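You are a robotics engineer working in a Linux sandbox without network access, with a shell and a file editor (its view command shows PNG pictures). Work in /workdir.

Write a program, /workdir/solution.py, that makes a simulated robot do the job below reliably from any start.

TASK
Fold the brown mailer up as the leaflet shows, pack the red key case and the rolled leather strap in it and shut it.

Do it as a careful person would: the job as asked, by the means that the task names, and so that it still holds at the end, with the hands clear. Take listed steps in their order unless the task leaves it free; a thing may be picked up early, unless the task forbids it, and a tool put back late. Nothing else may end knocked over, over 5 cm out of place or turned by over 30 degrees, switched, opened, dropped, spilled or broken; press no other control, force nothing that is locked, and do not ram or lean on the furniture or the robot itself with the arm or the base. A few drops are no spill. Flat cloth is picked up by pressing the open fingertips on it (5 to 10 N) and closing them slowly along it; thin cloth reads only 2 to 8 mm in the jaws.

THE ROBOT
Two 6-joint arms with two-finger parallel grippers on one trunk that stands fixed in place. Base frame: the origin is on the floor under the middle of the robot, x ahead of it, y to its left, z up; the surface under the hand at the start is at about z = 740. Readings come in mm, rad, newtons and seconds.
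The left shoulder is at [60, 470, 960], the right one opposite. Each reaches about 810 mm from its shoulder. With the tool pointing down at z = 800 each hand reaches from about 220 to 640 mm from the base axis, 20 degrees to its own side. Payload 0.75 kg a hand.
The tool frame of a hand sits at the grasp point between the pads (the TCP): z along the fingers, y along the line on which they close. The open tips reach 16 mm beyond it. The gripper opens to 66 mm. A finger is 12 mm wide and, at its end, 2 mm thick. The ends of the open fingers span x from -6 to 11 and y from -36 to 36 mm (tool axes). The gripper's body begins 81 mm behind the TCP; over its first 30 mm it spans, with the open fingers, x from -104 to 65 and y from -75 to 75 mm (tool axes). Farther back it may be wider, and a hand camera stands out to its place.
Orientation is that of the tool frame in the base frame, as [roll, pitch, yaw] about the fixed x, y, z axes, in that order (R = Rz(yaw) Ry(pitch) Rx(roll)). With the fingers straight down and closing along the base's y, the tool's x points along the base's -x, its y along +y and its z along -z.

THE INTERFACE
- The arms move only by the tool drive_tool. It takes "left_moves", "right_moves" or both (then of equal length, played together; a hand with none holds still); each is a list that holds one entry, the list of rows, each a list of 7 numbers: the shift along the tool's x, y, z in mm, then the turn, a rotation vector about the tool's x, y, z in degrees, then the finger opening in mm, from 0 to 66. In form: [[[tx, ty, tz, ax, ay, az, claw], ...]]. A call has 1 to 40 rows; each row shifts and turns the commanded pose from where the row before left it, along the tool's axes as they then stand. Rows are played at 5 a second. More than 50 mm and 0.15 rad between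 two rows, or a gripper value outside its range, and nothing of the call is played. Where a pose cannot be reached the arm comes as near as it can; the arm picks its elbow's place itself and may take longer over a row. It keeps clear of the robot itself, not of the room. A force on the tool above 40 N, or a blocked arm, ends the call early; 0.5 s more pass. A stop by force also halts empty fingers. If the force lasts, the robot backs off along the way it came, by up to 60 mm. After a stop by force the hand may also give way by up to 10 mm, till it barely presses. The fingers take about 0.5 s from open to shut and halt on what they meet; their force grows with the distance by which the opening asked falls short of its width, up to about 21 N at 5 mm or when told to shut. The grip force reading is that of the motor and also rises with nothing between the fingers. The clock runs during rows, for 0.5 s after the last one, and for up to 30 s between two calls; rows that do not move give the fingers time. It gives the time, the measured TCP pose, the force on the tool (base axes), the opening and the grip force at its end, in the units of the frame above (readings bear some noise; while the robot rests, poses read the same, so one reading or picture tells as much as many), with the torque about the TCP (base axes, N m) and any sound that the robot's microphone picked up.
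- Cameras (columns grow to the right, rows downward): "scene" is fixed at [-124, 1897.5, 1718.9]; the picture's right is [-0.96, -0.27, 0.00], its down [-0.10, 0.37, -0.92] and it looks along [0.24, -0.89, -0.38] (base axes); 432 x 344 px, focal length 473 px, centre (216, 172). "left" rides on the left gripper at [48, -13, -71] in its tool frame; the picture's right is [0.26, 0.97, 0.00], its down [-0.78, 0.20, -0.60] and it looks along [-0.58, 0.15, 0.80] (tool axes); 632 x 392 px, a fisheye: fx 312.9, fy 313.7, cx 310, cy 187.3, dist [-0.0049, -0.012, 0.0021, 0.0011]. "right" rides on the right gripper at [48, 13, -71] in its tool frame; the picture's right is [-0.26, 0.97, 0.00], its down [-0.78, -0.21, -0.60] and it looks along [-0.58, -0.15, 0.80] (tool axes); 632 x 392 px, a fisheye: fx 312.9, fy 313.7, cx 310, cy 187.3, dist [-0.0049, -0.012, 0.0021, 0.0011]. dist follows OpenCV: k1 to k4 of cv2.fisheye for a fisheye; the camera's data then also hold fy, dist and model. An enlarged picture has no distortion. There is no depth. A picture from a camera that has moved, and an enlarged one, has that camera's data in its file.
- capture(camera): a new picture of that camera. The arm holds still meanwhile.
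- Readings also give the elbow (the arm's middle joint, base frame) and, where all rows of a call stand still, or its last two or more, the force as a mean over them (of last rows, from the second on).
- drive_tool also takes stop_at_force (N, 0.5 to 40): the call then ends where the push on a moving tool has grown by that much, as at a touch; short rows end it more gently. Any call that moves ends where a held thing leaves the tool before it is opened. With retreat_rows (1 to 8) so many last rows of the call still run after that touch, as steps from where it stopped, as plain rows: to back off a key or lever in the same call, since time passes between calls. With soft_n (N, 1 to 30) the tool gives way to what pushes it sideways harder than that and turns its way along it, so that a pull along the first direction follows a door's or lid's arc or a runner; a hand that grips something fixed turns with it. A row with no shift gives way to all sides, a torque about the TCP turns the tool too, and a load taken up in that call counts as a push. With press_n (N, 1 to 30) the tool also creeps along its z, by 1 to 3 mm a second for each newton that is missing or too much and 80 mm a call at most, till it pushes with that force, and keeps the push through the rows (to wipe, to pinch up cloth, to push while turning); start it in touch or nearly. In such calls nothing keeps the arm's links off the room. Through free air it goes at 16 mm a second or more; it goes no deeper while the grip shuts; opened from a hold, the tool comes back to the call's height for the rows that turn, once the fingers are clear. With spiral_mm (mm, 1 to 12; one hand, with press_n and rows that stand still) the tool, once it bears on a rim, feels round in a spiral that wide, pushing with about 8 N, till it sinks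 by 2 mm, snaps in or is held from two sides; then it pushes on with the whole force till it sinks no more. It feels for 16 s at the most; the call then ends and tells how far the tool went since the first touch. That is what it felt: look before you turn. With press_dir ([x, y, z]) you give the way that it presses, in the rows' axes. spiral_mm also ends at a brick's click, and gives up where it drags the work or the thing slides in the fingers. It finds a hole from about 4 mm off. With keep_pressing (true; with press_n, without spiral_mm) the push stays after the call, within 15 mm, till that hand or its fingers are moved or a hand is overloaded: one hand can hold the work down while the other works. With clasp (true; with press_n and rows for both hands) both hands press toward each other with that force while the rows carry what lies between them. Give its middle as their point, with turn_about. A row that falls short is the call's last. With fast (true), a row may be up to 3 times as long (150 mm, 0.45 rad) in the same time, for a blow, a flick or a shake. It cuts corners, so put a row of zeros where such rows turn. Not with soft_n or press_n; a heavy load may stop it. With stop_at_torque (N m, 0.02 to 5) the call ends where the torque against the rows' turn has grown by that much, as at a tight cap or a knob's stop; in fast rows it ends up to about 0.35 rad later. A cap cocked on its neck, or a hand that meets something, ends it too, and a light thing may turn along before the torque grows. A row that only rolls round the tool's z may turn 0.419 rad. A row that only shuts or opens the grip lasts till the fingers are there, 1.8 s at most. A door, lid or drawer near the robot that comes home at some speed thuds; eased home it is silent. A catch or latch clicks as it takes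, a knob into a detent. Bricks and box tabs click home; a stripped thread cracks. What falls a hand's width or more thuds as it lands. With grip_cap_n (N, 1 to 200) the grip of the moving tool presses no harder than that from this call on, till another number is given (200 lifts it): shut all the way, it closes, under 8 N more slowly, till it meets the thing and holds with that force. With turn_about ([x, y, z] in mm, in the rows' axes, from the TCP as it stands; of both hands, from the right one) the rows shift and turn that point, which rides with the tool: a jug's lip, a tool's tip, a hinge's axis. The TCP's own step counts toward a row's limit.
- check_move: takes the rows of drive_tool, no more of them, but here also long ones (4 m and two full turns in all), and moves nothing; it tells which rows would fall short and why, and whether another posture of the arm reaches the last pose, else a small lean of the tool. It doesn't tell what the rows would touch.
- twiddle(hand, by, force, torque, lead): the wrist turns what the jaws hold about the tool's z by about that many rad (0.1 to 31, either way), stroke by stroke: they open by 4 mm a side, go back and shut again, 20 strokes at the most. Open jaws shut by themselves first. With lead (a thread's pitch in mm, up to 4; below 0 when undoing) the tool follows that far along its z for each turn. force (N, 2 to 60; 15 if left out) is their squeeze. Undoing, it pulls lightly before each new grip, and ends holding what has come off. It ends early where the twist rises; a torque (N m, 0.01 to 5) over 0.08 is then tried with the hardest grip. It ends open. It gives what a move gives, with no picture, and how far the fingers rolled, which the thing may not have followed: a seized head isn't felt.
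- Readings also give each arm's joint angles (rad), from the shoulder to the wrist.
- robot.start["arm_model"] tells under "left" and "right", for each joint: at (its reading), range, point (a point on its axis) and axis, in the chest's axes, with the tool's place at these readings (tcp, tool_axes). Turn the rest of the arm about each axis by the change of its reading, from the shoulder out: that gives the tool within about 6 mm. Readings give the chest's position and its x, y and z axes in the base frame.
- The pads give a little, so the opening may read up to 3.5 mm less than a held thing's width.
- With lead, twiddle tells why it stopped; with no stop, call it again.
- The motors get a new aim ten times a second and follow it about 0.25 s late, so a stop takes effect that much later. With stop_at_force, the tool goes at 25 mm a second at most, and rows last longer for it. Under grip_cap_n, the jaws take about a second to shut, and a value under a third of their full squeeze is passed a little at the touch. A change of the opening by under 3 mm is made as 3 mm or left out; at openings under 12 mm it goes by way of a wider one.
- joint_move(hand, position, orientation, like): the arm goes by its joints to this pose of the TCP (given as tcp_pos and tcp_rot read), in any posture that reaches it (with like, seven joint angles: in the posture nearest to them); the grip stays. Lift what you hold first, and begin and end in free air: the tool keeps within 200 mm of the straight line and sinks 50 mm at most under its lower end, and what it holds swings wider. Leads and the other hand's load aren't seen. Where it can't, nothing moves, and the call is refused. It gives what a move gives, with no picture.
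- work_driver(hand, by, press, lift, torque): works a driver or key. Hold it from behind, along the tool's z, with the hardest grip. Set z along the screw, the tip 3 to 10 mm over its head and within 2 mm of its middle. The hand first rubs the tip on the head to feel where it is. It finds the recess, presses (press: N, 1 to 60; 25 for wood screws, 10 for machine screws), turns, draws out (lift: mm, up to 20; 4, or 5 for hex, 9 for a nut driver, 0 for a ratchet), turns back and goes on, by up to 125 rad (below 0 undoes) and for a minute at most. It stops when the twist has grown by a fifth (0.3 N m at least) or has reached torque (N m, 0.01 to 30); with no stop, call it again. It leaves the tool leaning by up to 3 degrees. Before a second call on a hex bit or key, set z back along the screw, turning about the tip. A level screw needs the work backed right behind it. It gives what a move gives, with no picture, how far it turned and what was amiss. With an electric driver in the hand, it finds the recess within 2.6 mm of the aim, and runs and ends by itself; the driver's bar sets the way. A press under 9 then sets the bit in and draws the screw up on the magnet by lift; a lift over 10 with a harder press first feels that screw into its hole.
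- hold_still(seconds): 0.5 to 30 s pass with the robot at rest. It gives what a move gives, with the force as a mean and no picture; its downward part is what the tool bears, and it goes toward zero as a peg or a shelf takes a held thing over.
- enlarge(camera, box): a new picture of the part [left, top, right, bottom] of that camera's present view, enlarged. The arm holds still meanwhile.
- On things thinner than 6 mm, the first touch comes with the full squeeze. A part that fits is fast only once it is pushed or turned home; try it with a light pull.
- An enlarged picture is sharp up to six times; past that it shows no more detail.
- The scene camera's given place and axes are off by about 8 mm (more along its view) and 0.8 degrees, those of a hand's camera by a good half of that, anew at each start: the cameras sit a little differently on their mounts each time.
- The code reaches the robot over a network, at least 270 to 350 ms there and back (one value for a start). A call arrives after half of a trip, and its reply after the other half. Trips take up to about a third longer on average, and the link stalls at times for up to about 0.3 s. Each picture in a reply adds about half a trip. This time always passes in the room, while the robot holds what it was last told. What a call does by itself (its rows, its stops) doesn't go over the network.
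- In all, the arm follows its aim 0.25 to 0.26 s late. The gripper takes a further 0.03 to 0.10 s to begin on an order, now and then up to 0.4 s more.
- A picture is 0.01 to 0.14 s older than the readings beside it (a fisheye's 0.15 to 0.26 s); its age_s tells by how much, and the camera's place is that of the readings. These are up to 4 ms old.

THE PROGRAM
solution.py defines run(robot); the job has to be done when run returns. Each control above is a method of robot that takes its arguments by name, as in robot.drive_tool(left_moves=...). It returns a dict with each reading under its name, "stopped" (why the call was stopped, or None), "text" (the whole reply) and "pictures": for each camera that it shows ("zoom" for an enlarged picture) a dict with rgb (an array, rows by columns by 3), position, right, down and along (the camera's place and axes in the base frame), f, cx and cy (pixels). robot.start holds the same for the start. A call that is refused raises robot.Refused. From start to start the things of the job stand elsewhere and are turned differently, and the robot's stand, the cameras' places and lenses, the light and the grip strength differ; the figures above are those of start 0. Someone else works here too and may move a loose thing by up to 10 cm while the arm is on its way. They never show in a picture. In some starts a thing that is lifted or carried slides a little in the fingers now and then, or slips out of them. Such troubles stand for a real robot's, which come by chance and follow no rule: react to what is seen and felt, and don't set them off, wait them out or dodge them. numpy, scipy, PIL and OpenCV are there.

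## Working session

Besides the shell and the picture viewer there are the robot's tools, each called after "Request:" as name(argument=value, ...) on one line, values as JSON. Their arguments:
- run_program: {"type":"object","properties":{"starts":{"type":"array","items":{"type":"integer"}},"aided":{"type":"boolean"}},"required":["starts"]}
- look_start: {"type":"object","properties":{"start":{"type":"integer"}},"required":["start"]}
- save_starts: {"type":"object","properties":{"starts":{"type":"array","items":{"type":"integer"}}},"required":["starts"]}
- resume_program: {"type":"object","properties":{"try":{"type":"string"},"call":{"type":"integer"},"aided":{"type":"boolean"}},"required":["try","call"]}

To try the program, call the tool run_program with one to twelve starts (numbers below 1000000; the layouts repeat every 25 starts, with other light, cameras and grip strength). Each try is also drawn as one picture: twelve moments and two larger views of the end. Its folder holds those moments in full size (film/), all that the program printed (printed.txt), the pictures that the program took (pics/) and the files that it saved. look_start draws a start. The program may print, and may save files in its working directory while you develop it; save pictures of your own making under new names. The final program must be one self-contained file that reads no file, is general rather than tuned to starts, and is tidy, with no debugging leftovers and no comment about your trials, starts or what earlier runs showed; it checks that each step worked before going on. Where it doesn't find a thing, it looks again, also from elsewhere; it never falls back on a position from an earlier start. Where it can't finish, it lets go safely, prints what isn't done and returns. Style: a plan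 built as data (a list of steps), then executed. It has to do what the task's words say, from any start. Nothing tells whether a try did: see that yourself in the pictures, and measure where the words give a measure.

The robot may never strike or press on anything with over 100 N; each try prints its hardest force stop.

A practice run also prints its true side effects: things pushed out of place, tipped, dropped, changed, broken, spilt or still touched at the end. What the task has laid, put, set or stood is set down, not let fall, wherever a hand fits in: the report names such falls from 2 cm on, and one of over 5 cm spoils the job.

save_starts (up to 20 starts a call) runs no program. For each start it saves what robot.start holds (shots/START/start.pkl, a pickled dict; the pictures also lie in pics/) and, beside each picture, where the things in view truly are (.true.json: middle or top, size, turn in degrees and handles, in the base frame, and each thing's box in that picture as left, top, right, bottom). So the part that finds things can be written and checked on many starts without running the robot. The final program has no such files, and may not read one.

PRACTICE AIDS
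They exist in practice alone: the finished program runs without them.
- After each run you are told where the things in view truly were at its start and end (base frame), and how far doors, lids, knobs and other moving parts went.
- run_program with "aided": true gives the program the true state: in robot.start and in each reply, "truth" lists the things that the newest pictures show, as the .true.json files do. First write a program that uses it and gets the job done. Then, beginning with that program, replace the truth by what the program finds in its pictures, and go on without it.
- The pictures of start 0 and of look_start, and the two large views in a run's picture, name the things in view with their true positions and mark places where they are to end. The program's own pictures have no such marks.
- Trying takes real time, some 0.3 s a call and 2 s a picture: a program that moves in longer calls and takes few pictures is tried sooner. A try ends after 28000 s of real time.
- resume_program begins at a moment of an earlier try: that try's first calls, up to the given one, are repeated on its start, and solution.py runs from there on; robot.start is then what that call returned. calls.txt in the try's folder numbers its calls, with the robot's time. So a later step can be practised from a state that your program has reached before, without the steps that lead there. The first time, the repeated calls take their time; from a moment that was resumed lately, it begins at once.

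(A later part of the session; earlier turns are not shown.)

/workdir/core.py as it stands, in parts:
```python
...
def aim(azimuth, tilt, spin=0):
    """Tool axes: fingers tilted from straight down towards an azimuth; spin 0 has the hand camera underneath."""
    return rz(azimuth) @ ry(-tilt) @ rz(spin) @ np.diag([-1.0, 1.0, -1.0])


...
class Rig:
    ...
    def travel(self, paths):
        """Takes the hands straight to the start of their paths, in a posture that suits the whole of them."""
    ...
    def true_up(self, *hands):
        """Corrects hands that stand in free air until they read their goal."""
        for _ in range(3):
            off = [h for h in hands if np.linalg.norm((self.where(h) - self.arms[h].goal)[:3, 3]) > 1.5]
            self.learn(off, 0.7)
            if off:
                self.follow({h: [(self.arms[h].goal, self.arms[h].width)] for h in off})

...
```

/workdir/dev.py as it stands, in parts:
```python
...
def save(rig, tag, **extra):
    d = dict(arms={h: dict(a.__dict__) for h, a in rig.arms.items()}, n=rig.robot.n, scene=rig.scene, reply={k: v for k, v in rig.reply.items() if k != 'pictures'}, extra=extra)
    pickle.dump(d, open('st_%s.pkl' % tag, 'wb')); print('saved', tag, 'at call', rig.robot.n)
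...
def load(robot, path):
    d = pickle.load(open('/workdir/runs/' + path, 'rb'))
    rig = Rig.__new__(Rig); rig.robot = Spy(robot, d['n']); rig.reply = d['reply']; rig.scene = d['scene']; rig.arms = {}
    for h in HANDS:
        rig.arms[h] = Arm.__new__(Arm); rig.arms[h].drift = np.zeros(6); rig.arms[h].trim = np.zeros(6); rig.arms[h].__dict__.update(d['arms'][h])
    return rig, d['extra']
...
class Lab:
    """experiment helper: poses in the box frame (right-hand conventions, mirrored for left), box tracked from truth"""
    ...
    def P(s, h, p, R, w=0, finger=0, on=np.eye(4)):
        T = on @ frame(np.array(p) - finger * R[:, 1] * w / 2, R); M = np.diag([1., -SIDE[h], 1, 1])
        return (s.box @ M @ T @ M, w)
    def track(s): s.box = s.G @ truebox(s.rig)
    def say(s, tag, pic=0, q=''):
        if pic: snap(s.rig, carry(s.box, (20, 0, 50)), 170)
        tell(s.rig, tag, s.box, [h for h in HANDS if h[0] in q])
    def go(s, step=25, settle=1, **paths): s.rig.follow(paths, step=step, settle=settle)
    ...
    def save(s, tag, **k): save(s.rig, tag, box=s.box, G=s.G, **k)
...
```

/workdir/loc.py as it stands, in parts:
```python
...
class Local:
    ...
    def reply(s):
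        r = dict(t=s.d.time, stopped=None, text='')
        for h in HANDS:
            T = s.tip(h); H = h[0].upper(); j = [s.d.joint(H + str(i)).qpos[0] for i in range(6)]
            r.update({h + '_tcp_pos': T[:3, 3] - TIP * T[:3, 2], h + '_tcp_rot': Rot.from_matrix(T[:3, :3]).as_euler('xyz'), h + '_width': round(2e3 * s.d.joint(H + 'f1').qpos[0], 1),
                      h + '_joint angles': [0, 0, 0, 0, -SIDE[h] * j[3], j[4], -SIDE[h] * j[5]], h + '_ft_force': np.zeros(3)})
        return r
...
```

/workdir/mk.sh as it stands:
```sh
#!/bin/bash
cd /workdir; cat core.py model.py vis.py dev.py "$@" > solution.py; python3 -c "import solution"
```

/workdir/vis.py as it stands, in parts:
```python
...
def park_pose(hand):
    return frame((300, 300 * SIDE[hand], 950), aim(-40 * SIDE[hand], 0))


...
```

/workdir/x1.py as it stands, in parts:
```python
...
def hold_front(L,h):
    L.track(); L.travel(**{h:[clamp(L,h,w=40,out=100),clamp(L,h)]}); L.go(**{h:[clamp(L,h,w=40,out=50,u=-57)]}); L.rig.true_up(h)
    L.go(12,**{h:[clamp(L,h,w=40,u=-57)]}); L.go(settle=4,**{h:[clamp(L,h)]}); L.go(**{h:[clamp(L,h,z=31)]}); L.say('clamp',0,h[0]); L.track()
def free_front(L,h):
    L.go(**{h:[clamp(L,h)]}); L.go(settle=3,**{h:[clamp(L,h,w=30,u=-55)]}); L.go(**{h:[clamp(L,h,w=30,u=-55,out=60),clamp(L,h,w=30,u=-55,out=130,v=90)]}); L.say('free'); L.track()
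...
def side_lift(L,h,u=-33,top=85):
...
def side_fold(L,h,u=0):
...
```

```bash
cd /workdir && cat loc.py l1.py mont.py
```

```text
"""local MuJoCo stand-in (design aid only)"""
import mujoco, pickle, copy
exec(open('/workdir/core.py').read()); exec(open('/workdir/model.py').read())
np.set_printoptions(precision=1, suppress=True, linewidth=220)
START = pickle.load(open('/workdir/shots/13/start.pkl', 'rb'))
KP = np.array([300, 600, 500, 40, 60, 30.]); SL = np.radians([.15, .75, .4, .14, .14, .14])
def f(a): return ' '.join('%.6g' % x for x in np.ravel(a))
NEG = dict(default=-60)
def build(mu_table=0.5, mu_card=0.4, mu_finger=1.0, kk=0.001, neg=-100):
    meshes = ''
    def body(n):
        nonlocal meshes
        par, c, o, out = PANELS[n]; out = np.array(out, float)
        parts = [out]
        if n == 'front': parts = [np.array([(-117, s * 11), (-117, s * 86), (-54, s * 86), (-54, s * 11)]) for s in (1, -1)] + [np.array([(-106, 11), (-54, 11), (-54, -11), (-106, -11)])]
        if n == 'floor': parts = [np.array(mirrored([(-53, 87), (53, 87)]))]
        s = '<body name="%s">' % n
        if par:
            e = out @ np.array([-o[1], o[0]]); near = abs((out - c) @ o) < 2; Ln = np.ptp(e[near]); k = kk * Ln / 58 * 57.3
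            s += '<joint name="%s" pos="%s" axis="%s" stiffness="%g" damping="%g" frictionloss="%g" armature="2e-5" range="%g %g" solimplimit="0.9999 0.9999 0.001" solreflimit="0.002 1" solimpfriction="0.9999 0.9999 0.001" solreffriction="0.004 1"/>' % (n, f(np.r_[c, 1.5] / 1e3), f([o[1], -o[0], 0]), k, k * 0.03, k * np.radians(10), -1 if n.endswith(('top', 'inner')) else neg, 150 if n in ('front', 'back') else 172)
        else: s += '<freejoint name="box"/>'
        for i, p in enumerate(parts):
            meshes += '<mesh name="%s%d" vertex="%s"/>' % (n, i, f([[u / 1e3, v / 1e3, z] for u, v in p for z in (0, .003)]))
            s += '<geom name="%s#%d" type="mesh" mesh="%s%d" density="150" friction="%g" contype="2" conaffinity="7"/>' % (n, i, n, i, mu_card)
        return s + ''.join(body(m) for m in PANELS if PANELS[m][0] == n) + '</body>'
    card = body('floor'); arms = act = eq = ''
    for s in (1, -1):
        v = [[x * (6 + .35 * d), s * y, -d] for d, t in ((0, 2), (62, 26.8)) for x in (1, -1) for y in (0, t)] + [[x * 22, s * y, -88] for x in (1, -1) for y in (0, 30)]
        meshes += '<mesh name="fing%d" vertex="%s"/>' % (s, f(np.array(v) / 1e3))
    for h in HANDS:
        a = Arm(h, START); H = h[0].upper()
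        def J(i, ax):
            nonlocal act
            act += '<position name="%s%d" joint="%s%d" kp="%g"/>' % (H, i, H, i, KP[i])
            return '<joint name="%s%d" axis="%s" damping="%g" armature="%g" frictionloss="%g" solimpfriction="0.999 0.999 0.001"/><inertial pos="0 0 0" mass=".2" diaginertia="1e-3 1e-3 1e-3"/>' % (H, i, ax, KP[i] * .1, KP[i] * .001, KP[i] * SL[i])
        def G(n, lo, hi): return '<geom name="%s %s" type="box" pos="%s" size="%s" class="hand"/>' % (H, n, f(np.add(lo, hi) / 2e3), f(np.subtract(hi, lo) / 2e3))
        fing = ''
        for s in (1, -1):
            fing += '<body name="%sf%d" gravcomp="1"><joint name="%sf%d" type="slide" axis="0 %d 0" range="0 0.034" damping="150" armature="0.3"/><geom name="%s f%+d" type="mesh" mesh="fing%d" mass=".05" class="hand"/></body>' % (H, s, H, s, s, H, s, s)
        act += '<position name="%sg" joint="%sf1" kp="16000" forcerange="-42 42"/>' % (H, H); eq += '<joint joint1="%sf1" joint2="%sf-1" solref="0.004 1" solimp="0.99 0.99 0.001"/>' % (H, H)
        cy = -12.7 * SIDE[h]
        arms += '<body gravcomp="1" pos="%s">%s<body gravcomp="1">%s<body gravcomp="1" pos="0 0 %g">%s<geom name="%s fore" type="capsule" fromto="0 0 0 %g 0 0" size=".028" class="hand"/><body gravcomp="1" pos="%g 0 0">%s<body gravcomp="1">%s<body gravcomp="1">%s<body name="%s" gravcomp="1" pos="%g 0 0" euler="0 90 0"><inertial pos="0 0 -.1" mass=".4" diaginertia="1e-3 1e-3 1e-3"/>%s</body></body></body></body></body></body></body>' % (
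            f(a.shoulder / 1e3), J(0, '0 0 1'), J(1, '0 1 0'), a.upper / 1e3, J(2, '0 1 0'), H, a.fore / 1e3, a.fore / 1e3, J(3, '1 0 0'), J(4, '0 1 0'), J(5, '1 0 0'), h, a.wrist / 1e3,
            fing + G('rail', (-22, -75, -120), (22, 75, -88)) + G('cam', (22, cy - 16, -115), (65, cy + 16, -84)) + G('d405', (-104, -21, -150), (-22, 21, -110)) + G('wrist', (-28, -30, -216), (28, 30, -120)))
    xml = '''<mujoco><option timestep="0.001" integrator="implicitfast" cone="elliptic" impratio="10"/><default><geom solref="0.004 1" solimp="0.97 0.995 0.001"/><default class="hand"><geom priority="2" friction="%g" contype="4" conaffinity="3"/></default></default>
<asset>%s</asset><worldbody><geom name="table" type="plane" size="2 2 .1" pos="0 0 .74" priority="1" friction="%g" contype="1" conaffinity="6"/><geom name="platform" type="box" pos="-.04 0 .74" size=".2 .7 .1" contype="1" conaffinity="6"/>%s%s
<body name="case" pos=".383 -.435 .748"><freejoint name="case"/><geom name="case" type="box" size=".0425 .023 .008" mass=".05" contype="2" conaffinity="7"/></body><body name="strap" pos=".37 .283 .751"><freejoint name="strap"/><geom name="strap" type="cylinder" size=".027 .011" mass=".04" contype="2" conaffinity="7"/></body></worldbody>
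<contact>%s</contact><equality>%s</equality><actuator>%s</actuator></mujoco>''' % (mu_finger, meshes, mu_table, card, arms, ''.join('<exclude body1="%s outer" body2="%s inner"/><exclude body1="floor" body2="%s back ear"/><exclude body1="floor" body2="%s front ear"/>' % (h, h, h, h) for h in HANDS), eq, act)
    return mujoco.MjModel.from_xml_string(xml)
def short(n): return n.replace('left ', 'L').replace('right ', 'R').replace(' ear', 'E').split('#')[0]
class Local:
    Refused = Exception
    def __init__(s, box, angles={}, sets={}, poses=None, items=None, **kw):
        s.m = m = build(**kw); s.d = d = mujoco.MjData(m); s.start = START; s.names = list(PANELS)[1:]
        s.qa = np.array([m.joint(n).qposadr[0] for n in s.names]); s.r0 = np.array([sets.get(n, angles.get(n, 0) / 1.12) for n in s.names], float); s.va = np.array([m.joint(n).dofadr[0] for n in s.names]); s.k0 = np.array([m.joint(n).stiffness[0] for n in s.names])
        d.qpos[s.qa] = np.radians([angles.get(n, 0) for n in s.names]); d.joint('box').qpos[:] = [*box[:3, 3] / 1e3, *Rot.from_matrix(box[:3, :3]).as_quat()[[3, 0, 1, 2]]]
        for k, p in (items or {}).items(): d.joint(k).qpos[:3] = np.array(p) / 1e3
        s.rig = Rig(s); s.kin = {h: Arm(h, START) for h in HANDS}; s.told = {}; s.q = {}; s.w = {}; s.hist = []; s.touch = {}; s.frames = []; s.latch = {}; s.peak = {}; s.n = 0
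        for h in HANDS:
            a = s.rig.arms[h]; T = (poses or {}).get(h, frame((300, 300 * SIDE[h], 950), aim(-40 * SIDE[h], 0)))
            a.told = a.goal = s.told[h] = T; a.aimed = a.joints = s.q[h] = a.solve(T, np.array([0, 0, 0, 0, 70, 0.])); s.w[h] = 66
            for i, x in enumerate(s.motor(s.q[h])): d.joint(h[0].upper() + str(i)).qpos = x
            for k in (1, -1): d.joint('%sf%d' % (h[0].upper(), k)).qpos = .033
        s.ctrl = s.target(); d.ctrl[:] = s.ctrl; s.play(s.ctrl, .3); s.rig.reply = s.reply()
    def motor(s, q): return np.radians([q[0], q[1], q[2] - q[1], *q[3:]])
    def target(s):
        out = []
        for h in HANDS:
            a = s.kin[h]; j = s.q[h]; T = a.place(j); lever = np.linalg.norm((T[:3, 3] - 150 * T[:3, 2] - a.shoulder)[:2]); fo = lever - a.upper * np.sin(np.radians(j[1]))
            sag = np.array([0, 0.0017 * (lever - 430), 0.0021 * (fo - 250), 0, -0.46 * (T[:2, 2] @ rz(j[0])[:2, 0]), 0])
            out += [s.w[h] / 2e3 - (.002 if s.w[h] == 0 else 0), *s.motor(j + a.MOTORS @ sag)]
        return np.array(out)
    def angles(s): return dict(zip(s.names, np.degrees(s.d.qpos[s.qa])))
    def play(s, goal, T):
        m, d = s.m, s.d; n = int(T / .01); c0 = s.ctrl; F = np.zeros(6)
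        for i in range(n):
            d.ctrl[:] = c0 + (goal - c0) * (i + 1) / n
            q = np.degrees(d.qpos[s.qa]); s.r0 = np.where(q > s.r0, np.maximum(s.r0, np.minimum(q - 13, .522 * (q - 13))), np.minimum(s.r0, np.where(q > -41, q + 41, .6 * (q + 41))))
            m.dof_frictionloss[s.va] = s.k0 * np.radians(.7 + .12 * abs(s.r0))
            for h in HANDS:
                k = [s.names.index(h + ' ' + x) for x in ('outer', 'top', 'inner')]
                if abs(q[k[0]] - 90) < 6 and q[k].sum() > 267: s.latch[h] = True
                if s.latch.get(h):
                    s.r0[k] = 90
                    for x in k: m.jnt_stiffness[m.joint(s.names[x]).id] = 3
            m.qpos_spring[s.qa] = np.radians(s.r0)
            mujoco.mj_step(m, d, 10)
            if i % 5 == 0:
                now = {}
                for j, c in enumerate(d.contact):
                    a, b = sorted((m.geom(c.geom1).name, m.geom(c.geom2).name))
                    if 'table' in (a, b) and a[1] != ' ': continue
                    mujoco.mj_contactForce(m, d, j, F); k = short(a) + '~' + short(b); now[k] = now.get(k, 0) + F[0]
                for k, x in now.items(): s.touch[k] = max(s.touch.get(k, 0), x)
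        s.ctrl = goal
        for k, x in s.angles().items(): s.peak[k] = max(s.peak.get(k, 0), x)
    def tip(s, h): b = s.d.body(h); return frame(b.xpos * 1e3, b.xmat.reshape(3, 3))
    def box(s): b = s.d.body('floor'); return frame(b.xpos * 1e3, b.xmat.reshape(3, 3))
    def reply(s):
        r = dict(t=s.d.time, stopped=None, text='')
        for h in HANDS:
            T = s.tip(h); H = h[0].upper(); j = [s.d.joint(H + str(i)).qpos[0] for i in range(6)]
            r.update({h + '_tcp_pos': T[:3, 3] - TIP * T[:3, 2], h + '_tcp_rot': Rot.from_matrix(T[:3, :3]).as_euler('xyz'), h + '_width': round(2e3 * s.d.joint(H + 'f1').qpos[0], 1),
                      h + '_joint angles': [0, 0, 0, 0, -SIDE[h] * j[3], j[4], -SIDE[h] * j[5]], h + '_ft_force': np.zeros(3)})
        return r
    def drive_tool(s, left_moves=None, right_moves=None, **kw):
        mv = {h: x[0] for h, x in (('left', left_moves), ('right', right_moves)) if x}; back = frame((0, 0, -TIP)); s.n += 1
        for i in range(len(list(mv.values())[0])):
            for h, rows in mv.items():
                r = rows[i]; assert np.linalg.norm(r[:3]) <= 50 and np.linalg.norm(r[3:6]) <= 8.59, r
                s.told[h] = s.told[h] @ back @ frame(r[:3], turn(r[3:6])) @ inv(back); s.q[h] = s.kin[h].solve(s.told[h], s.q[h]); s.w[h] = r[6]
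            s.play(s.target(), .2); s.clear()
        s.play(s.ctrl, .4)
        return s.reply()
    def hold_still(s, seconds): s.play(s.ctrl, seconds); return s.reply()
    def clear(s):
        m, d = s.m, s.d
        if not hasattr(s, 'hg'): s.hg = {H: [g for g in range(m.ngeom) if m.geom(g).name.startswith(H + ' ')] for H in 'LR'}; s.gap = {}
        def note(k, x):
            if x != 0: s.gap[k] = min(s.gap.get(k, 999), x * 1e3)
        if np.linalg.norm((s.tip('left') - s.tip('right'))[:3, 3]) < 330:
            note('hands', min(mujoco.mj_geomDistance(m, d, a, b, .1, None) for a in s.hg['L'] for b in s.hg['R']))
        for h in HANDS:
            H = h[0].upper(); T = s.tip(h); w = T[:3, 3] - 216 * T[:3, 2]
            note(H + 'plat', min(mujoco.mj_geomDistance(m, d, a, m.geom('platform').id, .1, None) for a in s.hg[H]))
            note(H + 'reach', (590 - s.kin[h].stretch(T)) / 1e3 + .02); note(H + 'pitch', abs(s.q[h][4]) / 1e3 + .015)
    def say(s, tag='', pic=False):
        B = s.box(); q = s.angles(); tilt = np.degrees(np.arccos(min(1, B[2, 2])))
        print('%-9s box %s y%.1f t%.0f' % (tag, B[:3, 3] - (0, 0, 740), heading(B), tilt), ' '.join('%s=%d' % (short(k), round(x)) for k, x in q.items() if abs(x) > 1.5), '|', ' '.join('%s:%.0f' % (k.replace(' ', ''), x) for k, x in sorted(s.touch.items()) if x > .3),
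              '|', ' '.join('%s=%.0f' % (k, x) for k, x in getattr(s, 'gap', {}).items() if x < 25))
        s.touch = {}; s.gap = {}
        if pic: s.frames.append((tag, s.d.qpos.copy()))
    def draw(s, views=((200, 35),), out='/workdir/pics/m.png', size=300, span=420, cols=4, at=(20, 0, 60)):
        ims = []; m = s.m; d = mujoco.MjData(m); col = np.array([(60, 140, 200) if '#' in n else (200, 200, 200) if n == 'table' else (120, 90, 90) if n[:2] == 'L ' else (90, 120, 90) if n[:2] == 'R ' else (60, 60, 160) for n in (m.geom(g).name for g in range(m.ngeom))], float)
        for tag, qp in s.frames:
            d.qpos[:] = qp; mujoco.mj_kinematics(m, d); b = d.body('floor'); R0 = rz(heading(frame(R=b.xmat.reshape(3, 3)))); c = b.xpos + R0 @ at / 1e3
            for az, el in views:
                R = R0 @ rz(az) @ ry(-el); eye = c + R[:, 0] * 3; g = (np.arange(size) / size - .5) * span / 1e3
                V = (c + g[None, :, None] * R[:, 1] - g[int(size * .1):, None, None] * R[:, 2] - eye); sh = V.shape[:2]; V = V.reshape(-1, 3); V /= np.linalg.norm(V, axis=1)[:, None]
                gid = np.zeros((len(V), 1), np.int32); nor = np.zeros((len(V), 3))
                for k in range(len(V)): mujoco.mj_ray(m, d, eye, V[k], None, 1, -1, gid[k], nor[k])
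                gid = gid[:, 0]
                lam = abs(nor.reshape(-1, 3) @ (R @ np.array([.75, .35, .55]))); im = (col[gid] * (.45 + .6 * lam[:, None])).reshape(*sh, 3); im[gid.reshape(sh) < 0] = 255
                G = gid.reshape(sh); im[1:, 1:][(G[1:, 1:] != G[:-1, 1:]) | (G[1:, 1:] != G[1:, :-1])] *= .45
                im = np.ascontiguousarray(im.clip(0, 255).astype(np.uint8)); cv2.putText(im, tag, (3, 14), 0, .5, (0, 0, 255), 1); ims.append(im)
        from mont import mont; mont(out, ims, cols)
def cs(a): return np.cos(np.radians(a))
def sn(a): return np.sin(np.radians(a))
class Lab:
    def __init__(s, S): s.S, s.rig = S, S.rig; s.track()
    def track(s): B = s.S.box(); s.box = frame((*B[:2, 3], 740), rz(heading(B))); s.angles = s.S.angles()
    def P(s, h, p, R, w=0, finger=0, on=np.eye(4)):
        T = on @ frame(np.array(p) - finger * R[:, 1] * w / 2, R); M = np.diag([1., -SIDE[h], 1, 1])
        return (s.box @ M @ T @ M, w)
    def save(s, *a, **k): pass
    def go(s, step=25, settle=1, **p): s.rig.follow(p, step=step, settle=settle)
    def travel(s, **p): s.rig.travel(p)
    def say(s, tag, pic=0, q=''):
        s.S.say(tag, pic)
        for h in HANDS:
            if h[0] in q: print('      q', s.rig.arms[h].joints.round())
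    def ang(s, n): return {short(k): x for k, x in s.S.angles().items()}[n]
exec(open('loc.py').read()); exec(open('x1.py').read())
S=Local(frame((440,-25,740)),angles={'back':78,'front':83,**{h+' '+w+' ear':95 for h in HANDS for w in ('back','front')}})
try: L=Lab(S); script5(L,('left',))
finally: S.draw(((180,15),),cols=4,size=300,at=(0,90,60))
import sys,cv2,numpy as np
def mont(out,files,cols=3,w=None):
    ims=[cv2.imread(f) if isinstance(f,str) else f for f in files]
    if w: ims=[cv2.resize(i,(w,int(i.shape[0]*w/i.shape[1])),interpolation=cv2.INTER_CUBIC if w>i.shape[1] else cv2.INTER_AREA) for i in ims]
    for i,f in zip(ims,files):
        if isinstance(f,str): cv2.putText(i,f.split('/')[-1][:-4],(3,14),0,0.5,(0,255,255),1)
    H=max(i.shape[0] for i in ims); W=max(i.shape[1] for i in ims)
    rows=(len(ims)+cols-1)//cols
    M=np.zeros((rows*H,cols*W,3),np.uint8)
    for k,i in enumerate(ims): M[k//cols*H:k//cols*H+i.shape[0],k%cols*W:k%cols*W+i.shape[1]]=i
    cv2.imwrite(out,M)
if __name__=='__main__':
    mont(sys.argv[1],sys.argv[4:],int(sys.argv[2]),int(sys.argv[3]))
```

View /workdir/start0/pics/000_scene.png

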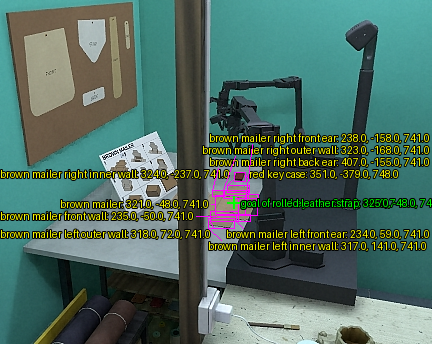

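Request:
resume_program(try="040_start13", call=193, aided=true)

```text
start 13: the program ran to its end; ended at 486 s after 40 calls; force stops 0; side effects: none; picture: runs/041_start13/film.png
truly, at the start (base frame, mm): brown mailer middle [320.0, -93.0, 741.0], turned -85.0 degrees; red key case middle [383.0, -435.0, 748.0], turned 19.0 degrees; brown mailer inside top [324.0, -93.0, 743.0], turned -85.0 degrees; rolled leather strap middle [370.0, 283.0, 751.0], turned -90.0 degrees; brown mailer right inner wall middle [337.0, -281.0, 741.0], turned to 0.0 degrees (shut 90.0, open 0.0); brown mailer right wall top middle [334.0, -247.0, 741.0], turned to 0.0 degrees (shut 90.0, open 0.0); brown mailer right outer wall middle [331.0, -213.0, 741.0], turned to -0.0 degrees (shut 90.0, open 0.0); brown mailer right back ear middle [414.0, -193.0, 741.0], turned to 0.0 degrees (shut 90.0, open 0.0); brown mailer left back ear middle [393.0, 23.0, 741.0], turned to 0.0 degrees (shut 90.0, open 0.0); brown mailer left outer wall middle [308.0, 26.0, 741.0], turned to -0.0 degrees (shut 90.0, open 0.0); brown mailer left wall top middle [305.0, 61.0, 741.0], turned to 0.0 degrees (shut 90.0, open 0.0); brown mailer right front ear middle [246.0, -209.0, 741.0], turned to -0.0 degrees (shut 90.0, open 0.0); brown mailer left inner wall middle [302.0, 95.0, 741.0], turned to 0.0 degrees (shut 90.0, open 0.0); brown mailer left lid wing middle [479.0, 23.0, 741.0], turned to 0.0 degrees (shut 90.0, open 0.0); brown mailer back wall middle [405.0, -85.0, 741.0], turned to -0.0 degrees (shut 90.0, open 0.0); brown mailer left front ear middle [226.0, 7.0, 741.0], turned to -0.0 degrees (shut 90.0, open 0.0)
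truly, at the end (base frame, mm): brown mailer middle [457.0, -31.0, 741.0], turned -86.0 degrees; red key case middle [383.0, -435.0, 748.0], turned 19.0 degrees; rolled leather strap middle [370.0, 283.0, 751.0], turned -90.0 degrees; brown mailer right lid wing middle [520.0, -127.0, 857.0], turned to 0.1 degrees (shut 90.0, open 0.0); brown mailer left lid wing middle [506.0, 72.0, 857.0], turned to -0.2 degrees (shut 90.0, open 0.0); brown mailer left wall top middle [451.0, 53.0, 805.0], turned to 76.8 degrees (shut 90.0, open 0.0); brown mailer right inner wall middle [470.0, -220.0, 742.0], turned to -0.0 degrees (shut 90.0, open 0.0); brown mailer right back ear middle [493.0, -112.0, 772.0], turned to 94.5 degrees (shut 90.0, open 0.0); brown mailer right wall top middle [468.0, -186.0, 742.0], turned to -0.0 degrees (shut 90.0, open 0.0); brown mailer left outer wall middle [450.0, 57.0, 773.0], turned to 89.7 degrees (shut 90.0, open 0.0); brown mailer left inner wall middle [451.0, 50.0, 775.0], turned to 102.4 degrees (shut 90.0, open 0.0); brown mailer left front ear middle [417.0, 51.0, 774.0], turned to 89.5 degrees (shut 90.0, open 0.0); brown mailer left back ear middle [481.0, 56.0, 772.0], turned to 89.5 degrees (shut 90.0, open 0.0); brown mailer right outer wall middle [465.0, -151.0, 742.0], turned to 0.0 degrees (shut 90.0, open 0.0); brown mailer right front ear middle [429.0, -117.0, 774.0], turned to 94.3 degrees (shut 90.0, open 0.0); brown mailer lid middle [513.0, -27.0, 857.0], turned to -0.2 degrees (shut 90.0, open 0.0)
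truly, parts that move: brown mailer right inner wall turns from 90 (shut) to 0 (open) degrees: 0 at the start, 0 to 0 on the way, -0 at the end; brown mailer right wall top turns from 90 (shut) to 0 (open) degrees: 0 at the start, 0 to 0 on the way, -0 at the end; brown mailer right outer wall turns from 90 (shut) to 0 (open) degrees: -0 at the start, -0 to 0.3 on the way, 0 at the end; brown mailer right back ear turns from 90 (shut) to 0 (open) degrees: 0 at the start, 0 to 94.6 on the way, 94.5 at the end; brown mailer left back ear turns from 90 (shut) to 0 (open) degrees: 0 at the start, 0 to 96 on the way, 89.5 at the end; brown mailer left outer wall turns from 90 (shut) to 0 (open) degrees: -0 at the start, -0 to 90.6 on the way, 89.7 at the end; brown mailer left wall top turns from 90 (shut) to 0 (open) degrees: 0 at the start, 0 to 93.8 on the way, 76.8 at the end; brown mailer right front ear turns from 90 (shut) to 0 (open) degrees: -0 at the start, -0 to 94.5 on the way, 94.3 at the end
[196 427s] free box [459.0, -26.0, 741.0] 4.0 t0 Linner=1 Louter=37 Ltop=1 back~74 front~83 lid~74
[204 446s] lid box [457.0, -29.0, 742.0] 4.0 t0 Linner=1 Louter=37 Ltop=1 lid=1 back~92 front~82 lid~93 | r tip [ 48.2 -62.9  97.6] err [-0.8  0.1  1.2] F [12.2  2.8 -5.4] w 2.0
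[210 455s] up box [456.0, -30.0, 742.0] 4.0 t0 Linner=2 Louter=88 Ltop=3 lid=2 back~91 front~82 lid~93 | l tip [  2.9 104.2  75.4] err [2.9 1.6 0.4] F [-5.9  5.5  3.4] w 43.6
[212 457s] fold box [458.0, -34.0, 742.0] 4.0 t0 Linner=10 Louter=91 Ltop=14 lid=2 back~91 front~82 lid~93 | l tip [ 7.6 88.6 75.5] err [7.6 5.1 0.8] F [-7.1  7.8  3.9] w 43.6
[214 459s] fold box [458.0, -34.0, 742.0] 4.0 t0 Linner=12 Louter=91 Ltop=42 lid=2 back~91 front~82 lid~93 | l tip [ 8.3 77.4 68.9] err [8.3 5.9 2.4] F [-5.3  8.4  5. ] w 43.6
[216 462s] fold box [458.0, -35.0, 742.0] 4.0 t0 Linner=10 Louter=91 Ltop=70 lid=2 back~91 front~82 lid~93 | l tip [ 7.9 68.8 62.8] err [7.9 1.5 5.2] F [-4.8  7.5  4.5] w 43.6
[218 464s] fold box [458.0, -34.0, 742.0] 4.0 t0 Linner=14 Louter=90 Ltop=87 lid=2 back~91 front~83 lid~93 | l tip [ 6.9 65.9 57.9] err [ 6.9 -0.8  6.5] F [-5.4  9.5  3.3] w 40.8
[220 467s] fold box [458.0, -33.0, 742.0] 4.0 t0 Linner=45 Louter=90 Ltop=90 lid=2 back~91 front~84 lid~93 | l tip [ 5.5 68.6 44. ] err [ 5.5 -2.4  6. ] F [-5.1 10.5  5.5] w 34.4
[222 470s] fold box [458.0, -32.0, 742.0] 4.0 t0 Linner=69 Louter=89 Ltop=94 lid=2 back~91 front~85 lid~93 | l tip [ 3.3 76.5 30.3] err [ 3.3 -1.5  2.3] F [-2.8  6.4  4.2] w 21.6
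[224 472s] fold box [458.0, -32.0, 742.0] 4.0 t0 Linner=82 Louter=89 Ltop=84 lid=2 back~91 front~83 lid~93 | l tip [ 3.2 77.8 30.5] err [ 3.2 -5.2  7.5] F [  6.  -10.8  -0.4] w 18.0
[226 474s] squeeze box [459.0, -33.0, 742.0] 4.0 t0 Linner=109 Louter=90 Ltop=71 lid=2 back~91 front~83 lid~93 | l tip [ 4.4 80.9 30.9] err [ 4.4 -4.1  8.9] F [  5.9 -10.9  -0.4] w 8.4
saved leftsq at call 226
[229 479s] off box [457.0, -31.0, 742.0] 4.0 t1 Linner=103 Louter=90 Ltop=76 lid=2 back~92 front~83 lid~93
[233 485s] free box [457.0, -31.0, 741.0] 4.0 t0 Linner=102 Louter=90 Ltop=77 back~89 front~82 lid~89
saved leftroll at call 233
```

```bash
cd /workdir && ls runs/041_start13 runs/041_start13/pics | tail -40; grep -i -n "click\|sound\|TEXT" runs/041_start13/printed.txt runs/041_start13/calls.txt | tail; tail -12 runs/041_start13/calls.txt | cut -c1-220; python3 mont.py pics/m.png 4 400 $(ls runs/041_start13/pics/*.png | tail -12)
```

```text
runs/041_start13:
calls.txt
film
film.png
pics
printed.txt
solution.py
st_leftroll.pkl
st_leftsq.pkl

runs/041_start13/pics:
238_zoom.json
238_zoom.png
250_zoom.json
250_zoom.png
256_zoom.json
256_zoom.png
258_zoom.json
258_zoom.png
260_zoom.json
260_zoom.png
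262_zoom.json
262_zoom.png
264_zoom.json
264_zoom.png
267_zoom.json
267_zoom.png
269_zoom.json
269_zoom.png
271_zoom.json
271_zoom.png
273_zoom.json
273_zoom.png
276_zoom.json
276_zoom.png
280_zoom.json
280_zoom.png
222 470.0 s enlarge
223 471.5 s drive_tool
224 471.8 s enlarge
225 474.5 s drive_tool
226 474.9 s enlarge
227 476.8 s drive_tool
228 479.4 s drive_tool
229 479.8 s enlarge
230 481.2 s drive_tool
231 483.1 s drive_tool
232 485.2 s drive_tool
233 485.6 s enlarge
```

View /workdir/pics/m.png

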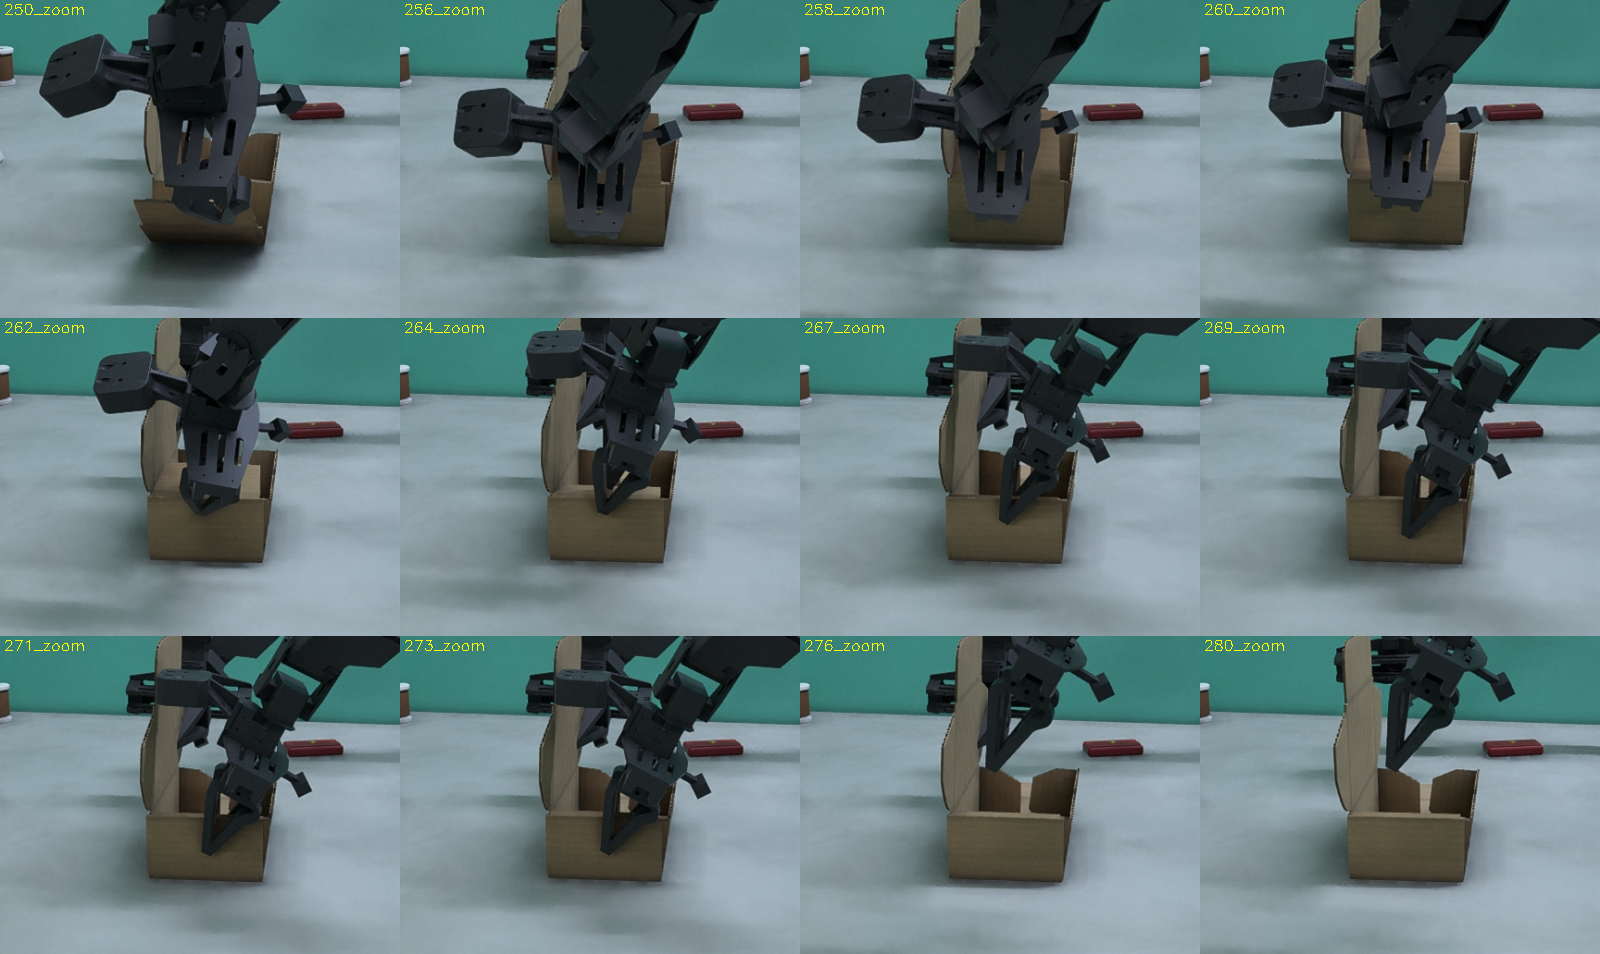

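```bash
cd /workdir
cat >> x1.py <<'E'

def press_roll(L,h,z=58):
    R=aim(90,20,180); P=lambda z,v=84:L.P(h,(-6,-v,z),R,44)
    L.travel(**{h:[P(120,100),P(60)]}); L.go(**{h:[P(75)]}); L.rig.true_up(h); L.go(5,**{h:[P(z+3)]}); L.say('press',0,h[0]); L.go(5,**{h:[P(z)]}); L.say('press',1,h[0])
    L.go(**{h:[P(80),P(130,120)]}); L.say('pressed',1)
E
cat > r1.py <<'E'
def run(robot):
    rig,ex=load(robot,'041_start13/st_leftroll.pkl'); L=Lab(rig,ex['box'],ex['G'])
    try:
        L.go(right=[(park_pose('right'),40)])
        press_roll(L,'left'); print({k:v for k,v in rig.reply.items() if 'sound' in k}, list(rig.reply))
        hold_front(L,'left'); side_lift(L,'right'); L.track(); L.save('rightlift'); side_fold(L,'right'); L.track(); press_roll(L,'right'); free_front(L,'left'); L.save('rolls')
    except Trouble as e: print('TROUBLE',e); L.say('trouble',1,'lr')
E
./mk.sh x1.py r1.py
```

```text
(no output)
```

Request:
resume_program(try="041_start13", call=233, aided=true)

```text
start 13: the program ran to its end; ended at 487 s after 1 calls; force stops 0; side effects: none; picture: runs/042_start13/film.png
truly, at the start (base frame, mm): brown mailer middle [320.0, -93.0, 741.0], turned -85.0 degrees; red key case middle [383.0, -435.0, 748.0], turned 19.0 degrees; brown mailer inside top [324.0, -93.0, 743.0], turned -85.0 degrees; rolled leather strap middle [370.0, 283.0, 751.0], turned -90.0 degrees; brown mailer right inner wall middle [337.0, -281.0, 741.0], turned to 0.0 degrees (shut 90.0, open 0.0); brown mailer right wall top middle [334.0, -247.0, 741.0], turned to 0.0 degrees (shut 90.0, open 0.0); brown mailer right outer wall middle [331.0, -213.0, 741.0], turned to -0.0 degrees (shut 90.0, open 0.0); brown mailer right back ear middle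 [414.0, -193.0, 741.0], turned to 0.0 degrees (shut 90.0, open 0.0); brown mailer left back ear middle [393.0, 23.0, 741.0], turned to 0.0 degrees (shut 90.0, open 0.0); brown mailer left outer wall middle [308.0, 26.0, 741.0], turned to -0.0 degrees (shut 90.0, open 0.0); brown mailer left wall top middle [305.0, 61.0, 741.0], turned to 0.0 degrees (shut 90.0, open 0.0); brown mailer right front ear middle [246.0, -209.0, 741.0], turned to -0.0 degrees (shut 90.0, open 0.0); brown mailer left inner wall middle [302.0, 95.0, 741.0], turned to 0.0 degrees (shut 90.0, open 0.0); brown mailer left lid wing middle [479.0, 23.0, 741.0], turned to 0.0 degrees (shut 90.0, open 0.0); brown mailer back wall middle [405.0, -85.0, 741.0], turned to -0.0 degrees (shut 90.0, open 0.0); brown mailer left front ear middle [226.0, 7.0, 741.0], turned to -0.0 degrees (shut 90.0, open 0.0)
truly, at the end (base frame, mm): brown mailer middle [457.0, -31.0, 741.0], turned -86.0 degrees; red key case middle [383.0, -435.0, 748.0], turned 19.0 degrees; brown mailer inside top [461.0, -31.0, 743.0], turned -86.0 degrees; rolled leather strap middle [370.0, 283.0, 751.0], turned -90.0 degrees; brown mailer right lid wing middle [520.0, -127.0, 857.0], turned to 0.1 degrees (shut 90.0, open 0.0); brown mailer left lid wing middle [506.0, 72.0, 857.0], turned to -0.2 degrees (shut 90.0, open 0.0); brown mailer left wall top middle [451.0, 53.0, 805.0], turned to 76.8 degrees (shut 90.0, open 0.0); brown mailer right inner wall middle [470.0, -220.0, 742.0], turned to -0.0 degrees (shut 90.0, open 0.0); brown mailer right back ear middle [493.0, -112.0, 772.0], turned to 94.5 degrees (shut 90.0, open 0.0); brown mailer right wall top middle [468.0, -186.0, 742.0], turned to -0.0 degrees (shut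 90.0, open 0.0); brown mailer left outer wall middle [450.0, 57.0, 773.0], turned to 89.7 degrees (shut 90.0, open 0.0); brown mailer left inner wall middle [451.0, 50.0, 775.0], turned to 102.4 degrees (shut 90.0, open 0.0); brown mailer left front ear middle [417.0, 51.0, 774.0], turned to 89.5 degrees (shut 90.0, open 0.0); brown mailer left back ear middle [481.0, 56.0, 772.0], turned to 89.5 degrees (shut 90.0, open 0.0); brown mailer right outer wall middle [465.0, -151.0, 742.0], turned to 0.0 degrees (shut 90.0, open 0.0); brown mailer right front ear middle [429.0, -117.0, 774.0], turned to 94.3 degrees (shut 90.0, open 0.0)
truly, parts that move: brown mailer right inner wall turns from 90 (shut) to 0 (open) degrees: 0 at the start, 0 to 0 on the way, -0 at the end; brown mailer right wall top turns from 90 (shut) to 0 (open) degrees: 0 at the start, 0 to 0 on the way, -0 at the end; brown mailer right outer wall turns from 90 (shut) to 0 (open) degrees: -0 at the start, -0 to 0.3 on the way, 0 at the end; brown mailer right back ear turns from 90 (shut) to 0 (open) degrees: 0 at the start, 0 to 94.6 on the way, 94.5 at the end; brown mailer left back ear turns from 90 (shut) to 0 (open) degrees: 0 at the start, 0 to 96 on the way, 89.5 at the end; brown mailer left outer wall turns from 90 (shut) to 0 (open) degrees: -0 at the start, -0 to 90.6 on the way, 89.7 at the end; brown mailer left wall top turns from 90 (shut) to 0 (open) degrees: 0 at the start, 0 to 93.8 on the way, 76.8 at the end; brown mailer right front ear turns from 90 (shut) to 0 (open) degrees: -0 at the start, -0 to 94.5 on the way, 94.3 at the end
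TROUBLE the right hand cannot reach [ 296. -297.  952.], joints [  34.    2.   19. -177.  -71.  173.]
[234 485s] trouble box [457.0, -31.0, 741.0] 4.0 t0 Linner=102 Louter=90 Ltop=77 back~89 front~82 lid~89 | l tip [  3.6 168.5 141. ] err [ 3.5 -0.5  1. ] F [ 5.  -7.1 -2.2] w 25.6 | r tip [  58.4 -168.9  123.4] err [-0.  -1.6 -1.5] F [11.   0.9 -6.8] w 40.0
```

```bash
cd /workdir && sed -i "s/L.go(right=\[(park_pose('right'),40)\])/L.go(right=[(frame((-40,-60,50))@rig.arms['right'].goal,40)])/" r1.py && ./mk.sh x1.py r1.py
```

```text
(no output)
```

Request:
resume_program(try="041_start13", call=233, aided=true)

```text
start 13: the program ran to its end; ended at 596 s after 69 calls; force stops 0; side effects: none; picture: runs/043_start13/film.png
truly, at the start (base frame, mm): brown mailer middle [320.0, -93.0, 741.0], turned -85.0 degrees; red key case middle [383.0, -435.0, 748.0], turned 19.0 degrees; brown mailer inside top [324.0, -93.0, 743.0], turned -85.0 degrees; rolled leather strap middle [370.0, 283.0, 751.0], turned -90.0 degrees; brown mailer right inner wall middle [337.0, -281.0, 741.0], turned to 0.0 degrees (shut 90.0, open 0.0); brown mailer right wall top middle [334.0, -247.0, 741.0], turned to 0.0 degrees (shut 90.0, open 0.0); brown mailer right outer wall middle [331.0, -213.0, 741.0], turned to -0.0 degrees (shut 90.0, open 0.0); brown mailer right back ear middle [414.0, -193.0, 741.0], turned to 0.0 degrees (shut 90.0, open 0.0); brown mailer left back ear middle [393.0, 23.0, 741.0], turned to 0.0 degrees (shut 90.0, open 0.0); brown mailer left outer wall middle [308.0, 26.0, 741.0], turned to -0.0 degrees (shut 90.0, open 0.0); brown mailer left wall top middle [305.0, 61.0, 741.0], turned to 0.0 degrees (shut 90.0, open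 0.0); brown mailer right front ear middle [246.0, -209.0, 741.0], turned to -0.0 degrees (shut 90.0, open 0.0); brown mailer left inner wall middle [302.0, 95.0, 741.0], turned to 0.0 degrees (shut 90.0, open 0.0); brown mailer left lid wing middle [479.0, 23.0, 741.0], turned to 0.0 degrees (shut 90.0, open 0.0); brown mailer back wall middle [405.0, -85.0, 741.0], turned to -0.0 degrees (shut 90.0, open 0.0); brown mailer left front ear middle [226.0, 7.0, 741.0], turned to -0.0 degrees (shut 90.0, open 0.0)
truly, at the end (base frame, mm): brown mailer middle [459.0, -32.0, 741.0], turned -86.0 degrees; red key case middle [383.0, -435.0, 748.0], turned 19.0 degrees; brown mailer inside top [463.0, -32.0, 743.0], turned -86.0 degrees; rolled leather strap middle [370.0, 283.0, 751.0], turned -90.0 degrees; brown mailer right inner wall middle [467.0, -134.0, 815.0], turned to 34.9 degrees (shut 90.0, open 0.0); brown mailer right lid wing middle [524.0, -128.0, 857.0], turned to 0.1 degrees (shut 90.0, open 0.0); brown mailer right wall top middle [469.0, -160.0, 793.0], turned to 57.6 degrees (shut 90.0, open 0.0); brown mailer right outer wall middle [467.0, -141.0, 766.0], turned to 50.1 degrees (shut 90.0, open 0.0); brown mailer right front ear middle [435.0, -119.0, 772.0], turned to 90.5 degrees (shut 90.0, open 0.0); brown mailer right back ear middle [496.0, -114.0, 772.0], turned to 91.8 degrees (shut 90.0, open 0.0); brown mailer left wall top middle [452.0, 53.0, 805.0], turned to 79.8 degrees (shut 90.0, open 0.0); brown mailer left lid wing middle [509.0, 72.0, 857.0], turned to -0.2 degrees (shut 90.0, open 0.0); brown mailer lid middle [517.0, -28.0, 857.0], turned to -0.2 degrees (shut 90.0, open 0.0); brown mailer left front ear middle [422.0, 50.0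, 772.0], turned to 89.5 degrees (shut 90.0, open 0.0); brown mailer left outer wall middle [452.0, 56.0, 773.0], turned to 89.6 degrees (shut 90.0, open 0.0); brown mailer tuck flap middle [520.0, -28.0, 937.0], turned to -0.5 degrees (shut 90.0, open 0.0)
truly, parts that move: brown mailer right inner wall turns from 90 (shut) to 0 (open) degrees: 0 at the start, 0 to 62.8 on the way, 34.9 at the end; brown mailer right wall top turns from 90 (shut) to 0 (open) degrees: 0 at the start, 0 to 99.2 on the way, 57.6 at the end; brown mailer right outer wall turns from 90 (shut) to 0 (open) degrees: -0 at the start, -0 to 90.5 on the way, 50.1 at the end; brown mailer right back ear turns from 90 (shut) to 0 (open) degrees: 0 at the start, 0 to 94.5 on the way, 91.8 at the end; brown mailer left back ear turns from 90 (shut) to 0 (open) degrees: 0 at the start, 0 to 91 on the way, 89.5 at the end; brown mailer left outer wall turns from 90 (shut) to 0 (open) degrees: -0 at the start, -0 to 90.5 on the way, 89.6 at the end; brown mailer left wall top turns from 90 (shut) to 0 (open) degrees: 0 at the start, 0 to 79.8 on the way, 79.8 at the end; brown mailer right front ear turns from 90 (shut) to 0 (open) degrees: -0 at the start, -0 to 94.3 on the way, 90.5 at the end
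ter=90 Rtop=12 back~88 front~91 lid~87 | r tip [  6.8 -92.1  74. ] err [ 6.8 -8.5 -0.7] F [-0.6 -2.9 -4. ] w 43.6
[274 555s] fold box [461.0, -29.0, 742.0] 6.0 t1 Linner=100 Louter=90 Ltop=80 Rinner=11 Router=90 Rtop=37 back~88 front~91 lid~87 | r tip [  9.6 -82.8  67.8] err [  9.6 -11.3   1.3] F [ 0.  -3.6 -3.8] w 43.6
[276 557s] fold box [460.0, -30.0, 742.0] 5.0 t0 Linner=100 Louter=90 Ltop=80 Rinner=9 Router=90 Rtop=75 back~88 front~90 lid~88 | r tip [  5.  -71.8  61. ] err [ 5.  -4.4  3.3] F [ 0.2 -1.7 -2.6] w 44.0
[278 560s] fold box [459.0, -31.0, 742.0] 5.0 t0 Linner=100 Louter=90 Ltop=80 Rinner=10 Router=90 Rtop=99 back~88 front~90 lid~88 | r tip [  3.2 -68.1  53. ] err [ 3.2 -1.4  1.6] F [-6.  -6.2  3.5] w 40.8
  TEXT 279 ['stopped in row 4 (right hand): the held thing left the tool; the commanded pose is now the measured one']
[281 564s] fold box [459.0, -30.0, 742.0] 5.0 t0 Linner=100 Louter=90 Ltop=80 Rinner=38 Router=90 Rtop=99 back~88 front~90 lid~88 | r tip [  3.4 -68.3  43.3] err [3.4 2.7 5.3] F [-5.5 -6.5  5.1] w 32.4
[283 566s] fold box [461.0, -29.0, 742.0] 5.0 t0 Linner=100 Louter=90 Ltop=80 Rinner=60 Router=90 Rtop=99 back~88 front~90 lid~88 | r tip [  5.7 -72.6  38.3] err [ 5.7  5.4 10.3] F [ 3.1  3.7 10. ] w 20.4
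[285 568s] fold box [461.0, -28.0, 742.0] 5.0 t0 Linner=100 Louter=90 Ltop=80 Rinner=62 Router=90 Rtop=98 back~88 front~90 lid~88 | r tip [  6.  -73.   37.8] err [ 6.  10.  14.8] F [ 0.5  3.6 15.9] w 19.2
[287 570s] squeeze box [461.0, -28.0, 742.0] 5.0 t0 Linner=100 Louter=90 Ltop=80 Rinner=63 Router=89 Rtop=98 back~88 front~90 lid~88 | r tip [  5.9 -73.7  38. ] err [ 5.9 11.3 16. ] F [ 2.7  5.8 12.7] w 18.8
saved rightsq at call 287
[290 575s] off box [458.0, -34.0, 743.0] 4.0 t1 Linner=100 Louter=90 Ltop=80 Rinner=35 Rtop=58 back~88 front~90 lid~88
[295 586s] press box [459.0, -32.0, 742.0] 4.0 t0 Linner=100 Louter=90 Ltop=80 Rinner=43 Router=50 Rtop=75 back~88 front~90 lid~88 | r tip [ -6.1 -83.3  65.2] err [-0.1  0.7  4.2] F [-3.7 -3.3 11. ] w 43.6
[297 587s] press box [459.0, -31.0, 742.0] 4.0 t0 Linner=100 Louter=90 Ltop=80 Rinner=43 Router=50 Rtop=75 back~88 front~90 lid~88 | r tip [ -5.4 -82.8  65.1] err [0.6 1.2 7.1] F [-4.2 -4.1 12.7] w 43.6
[299 590s] pressed box [459.0, -31.0, 742.0] 4.0 t0 Linner=100 Louter=90 Ltop=80 Rinner=35 Router=50 Rtop=58 back~88 front~90 lid~88
[302 596s] free box [459.0, -32.0, 741.0] 4.0 t0 Louter=90 Ltop=80 Rinner=35 Router=50 Rtop=58 back~88 front~90 lid~88
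saved rolls at call 302
```

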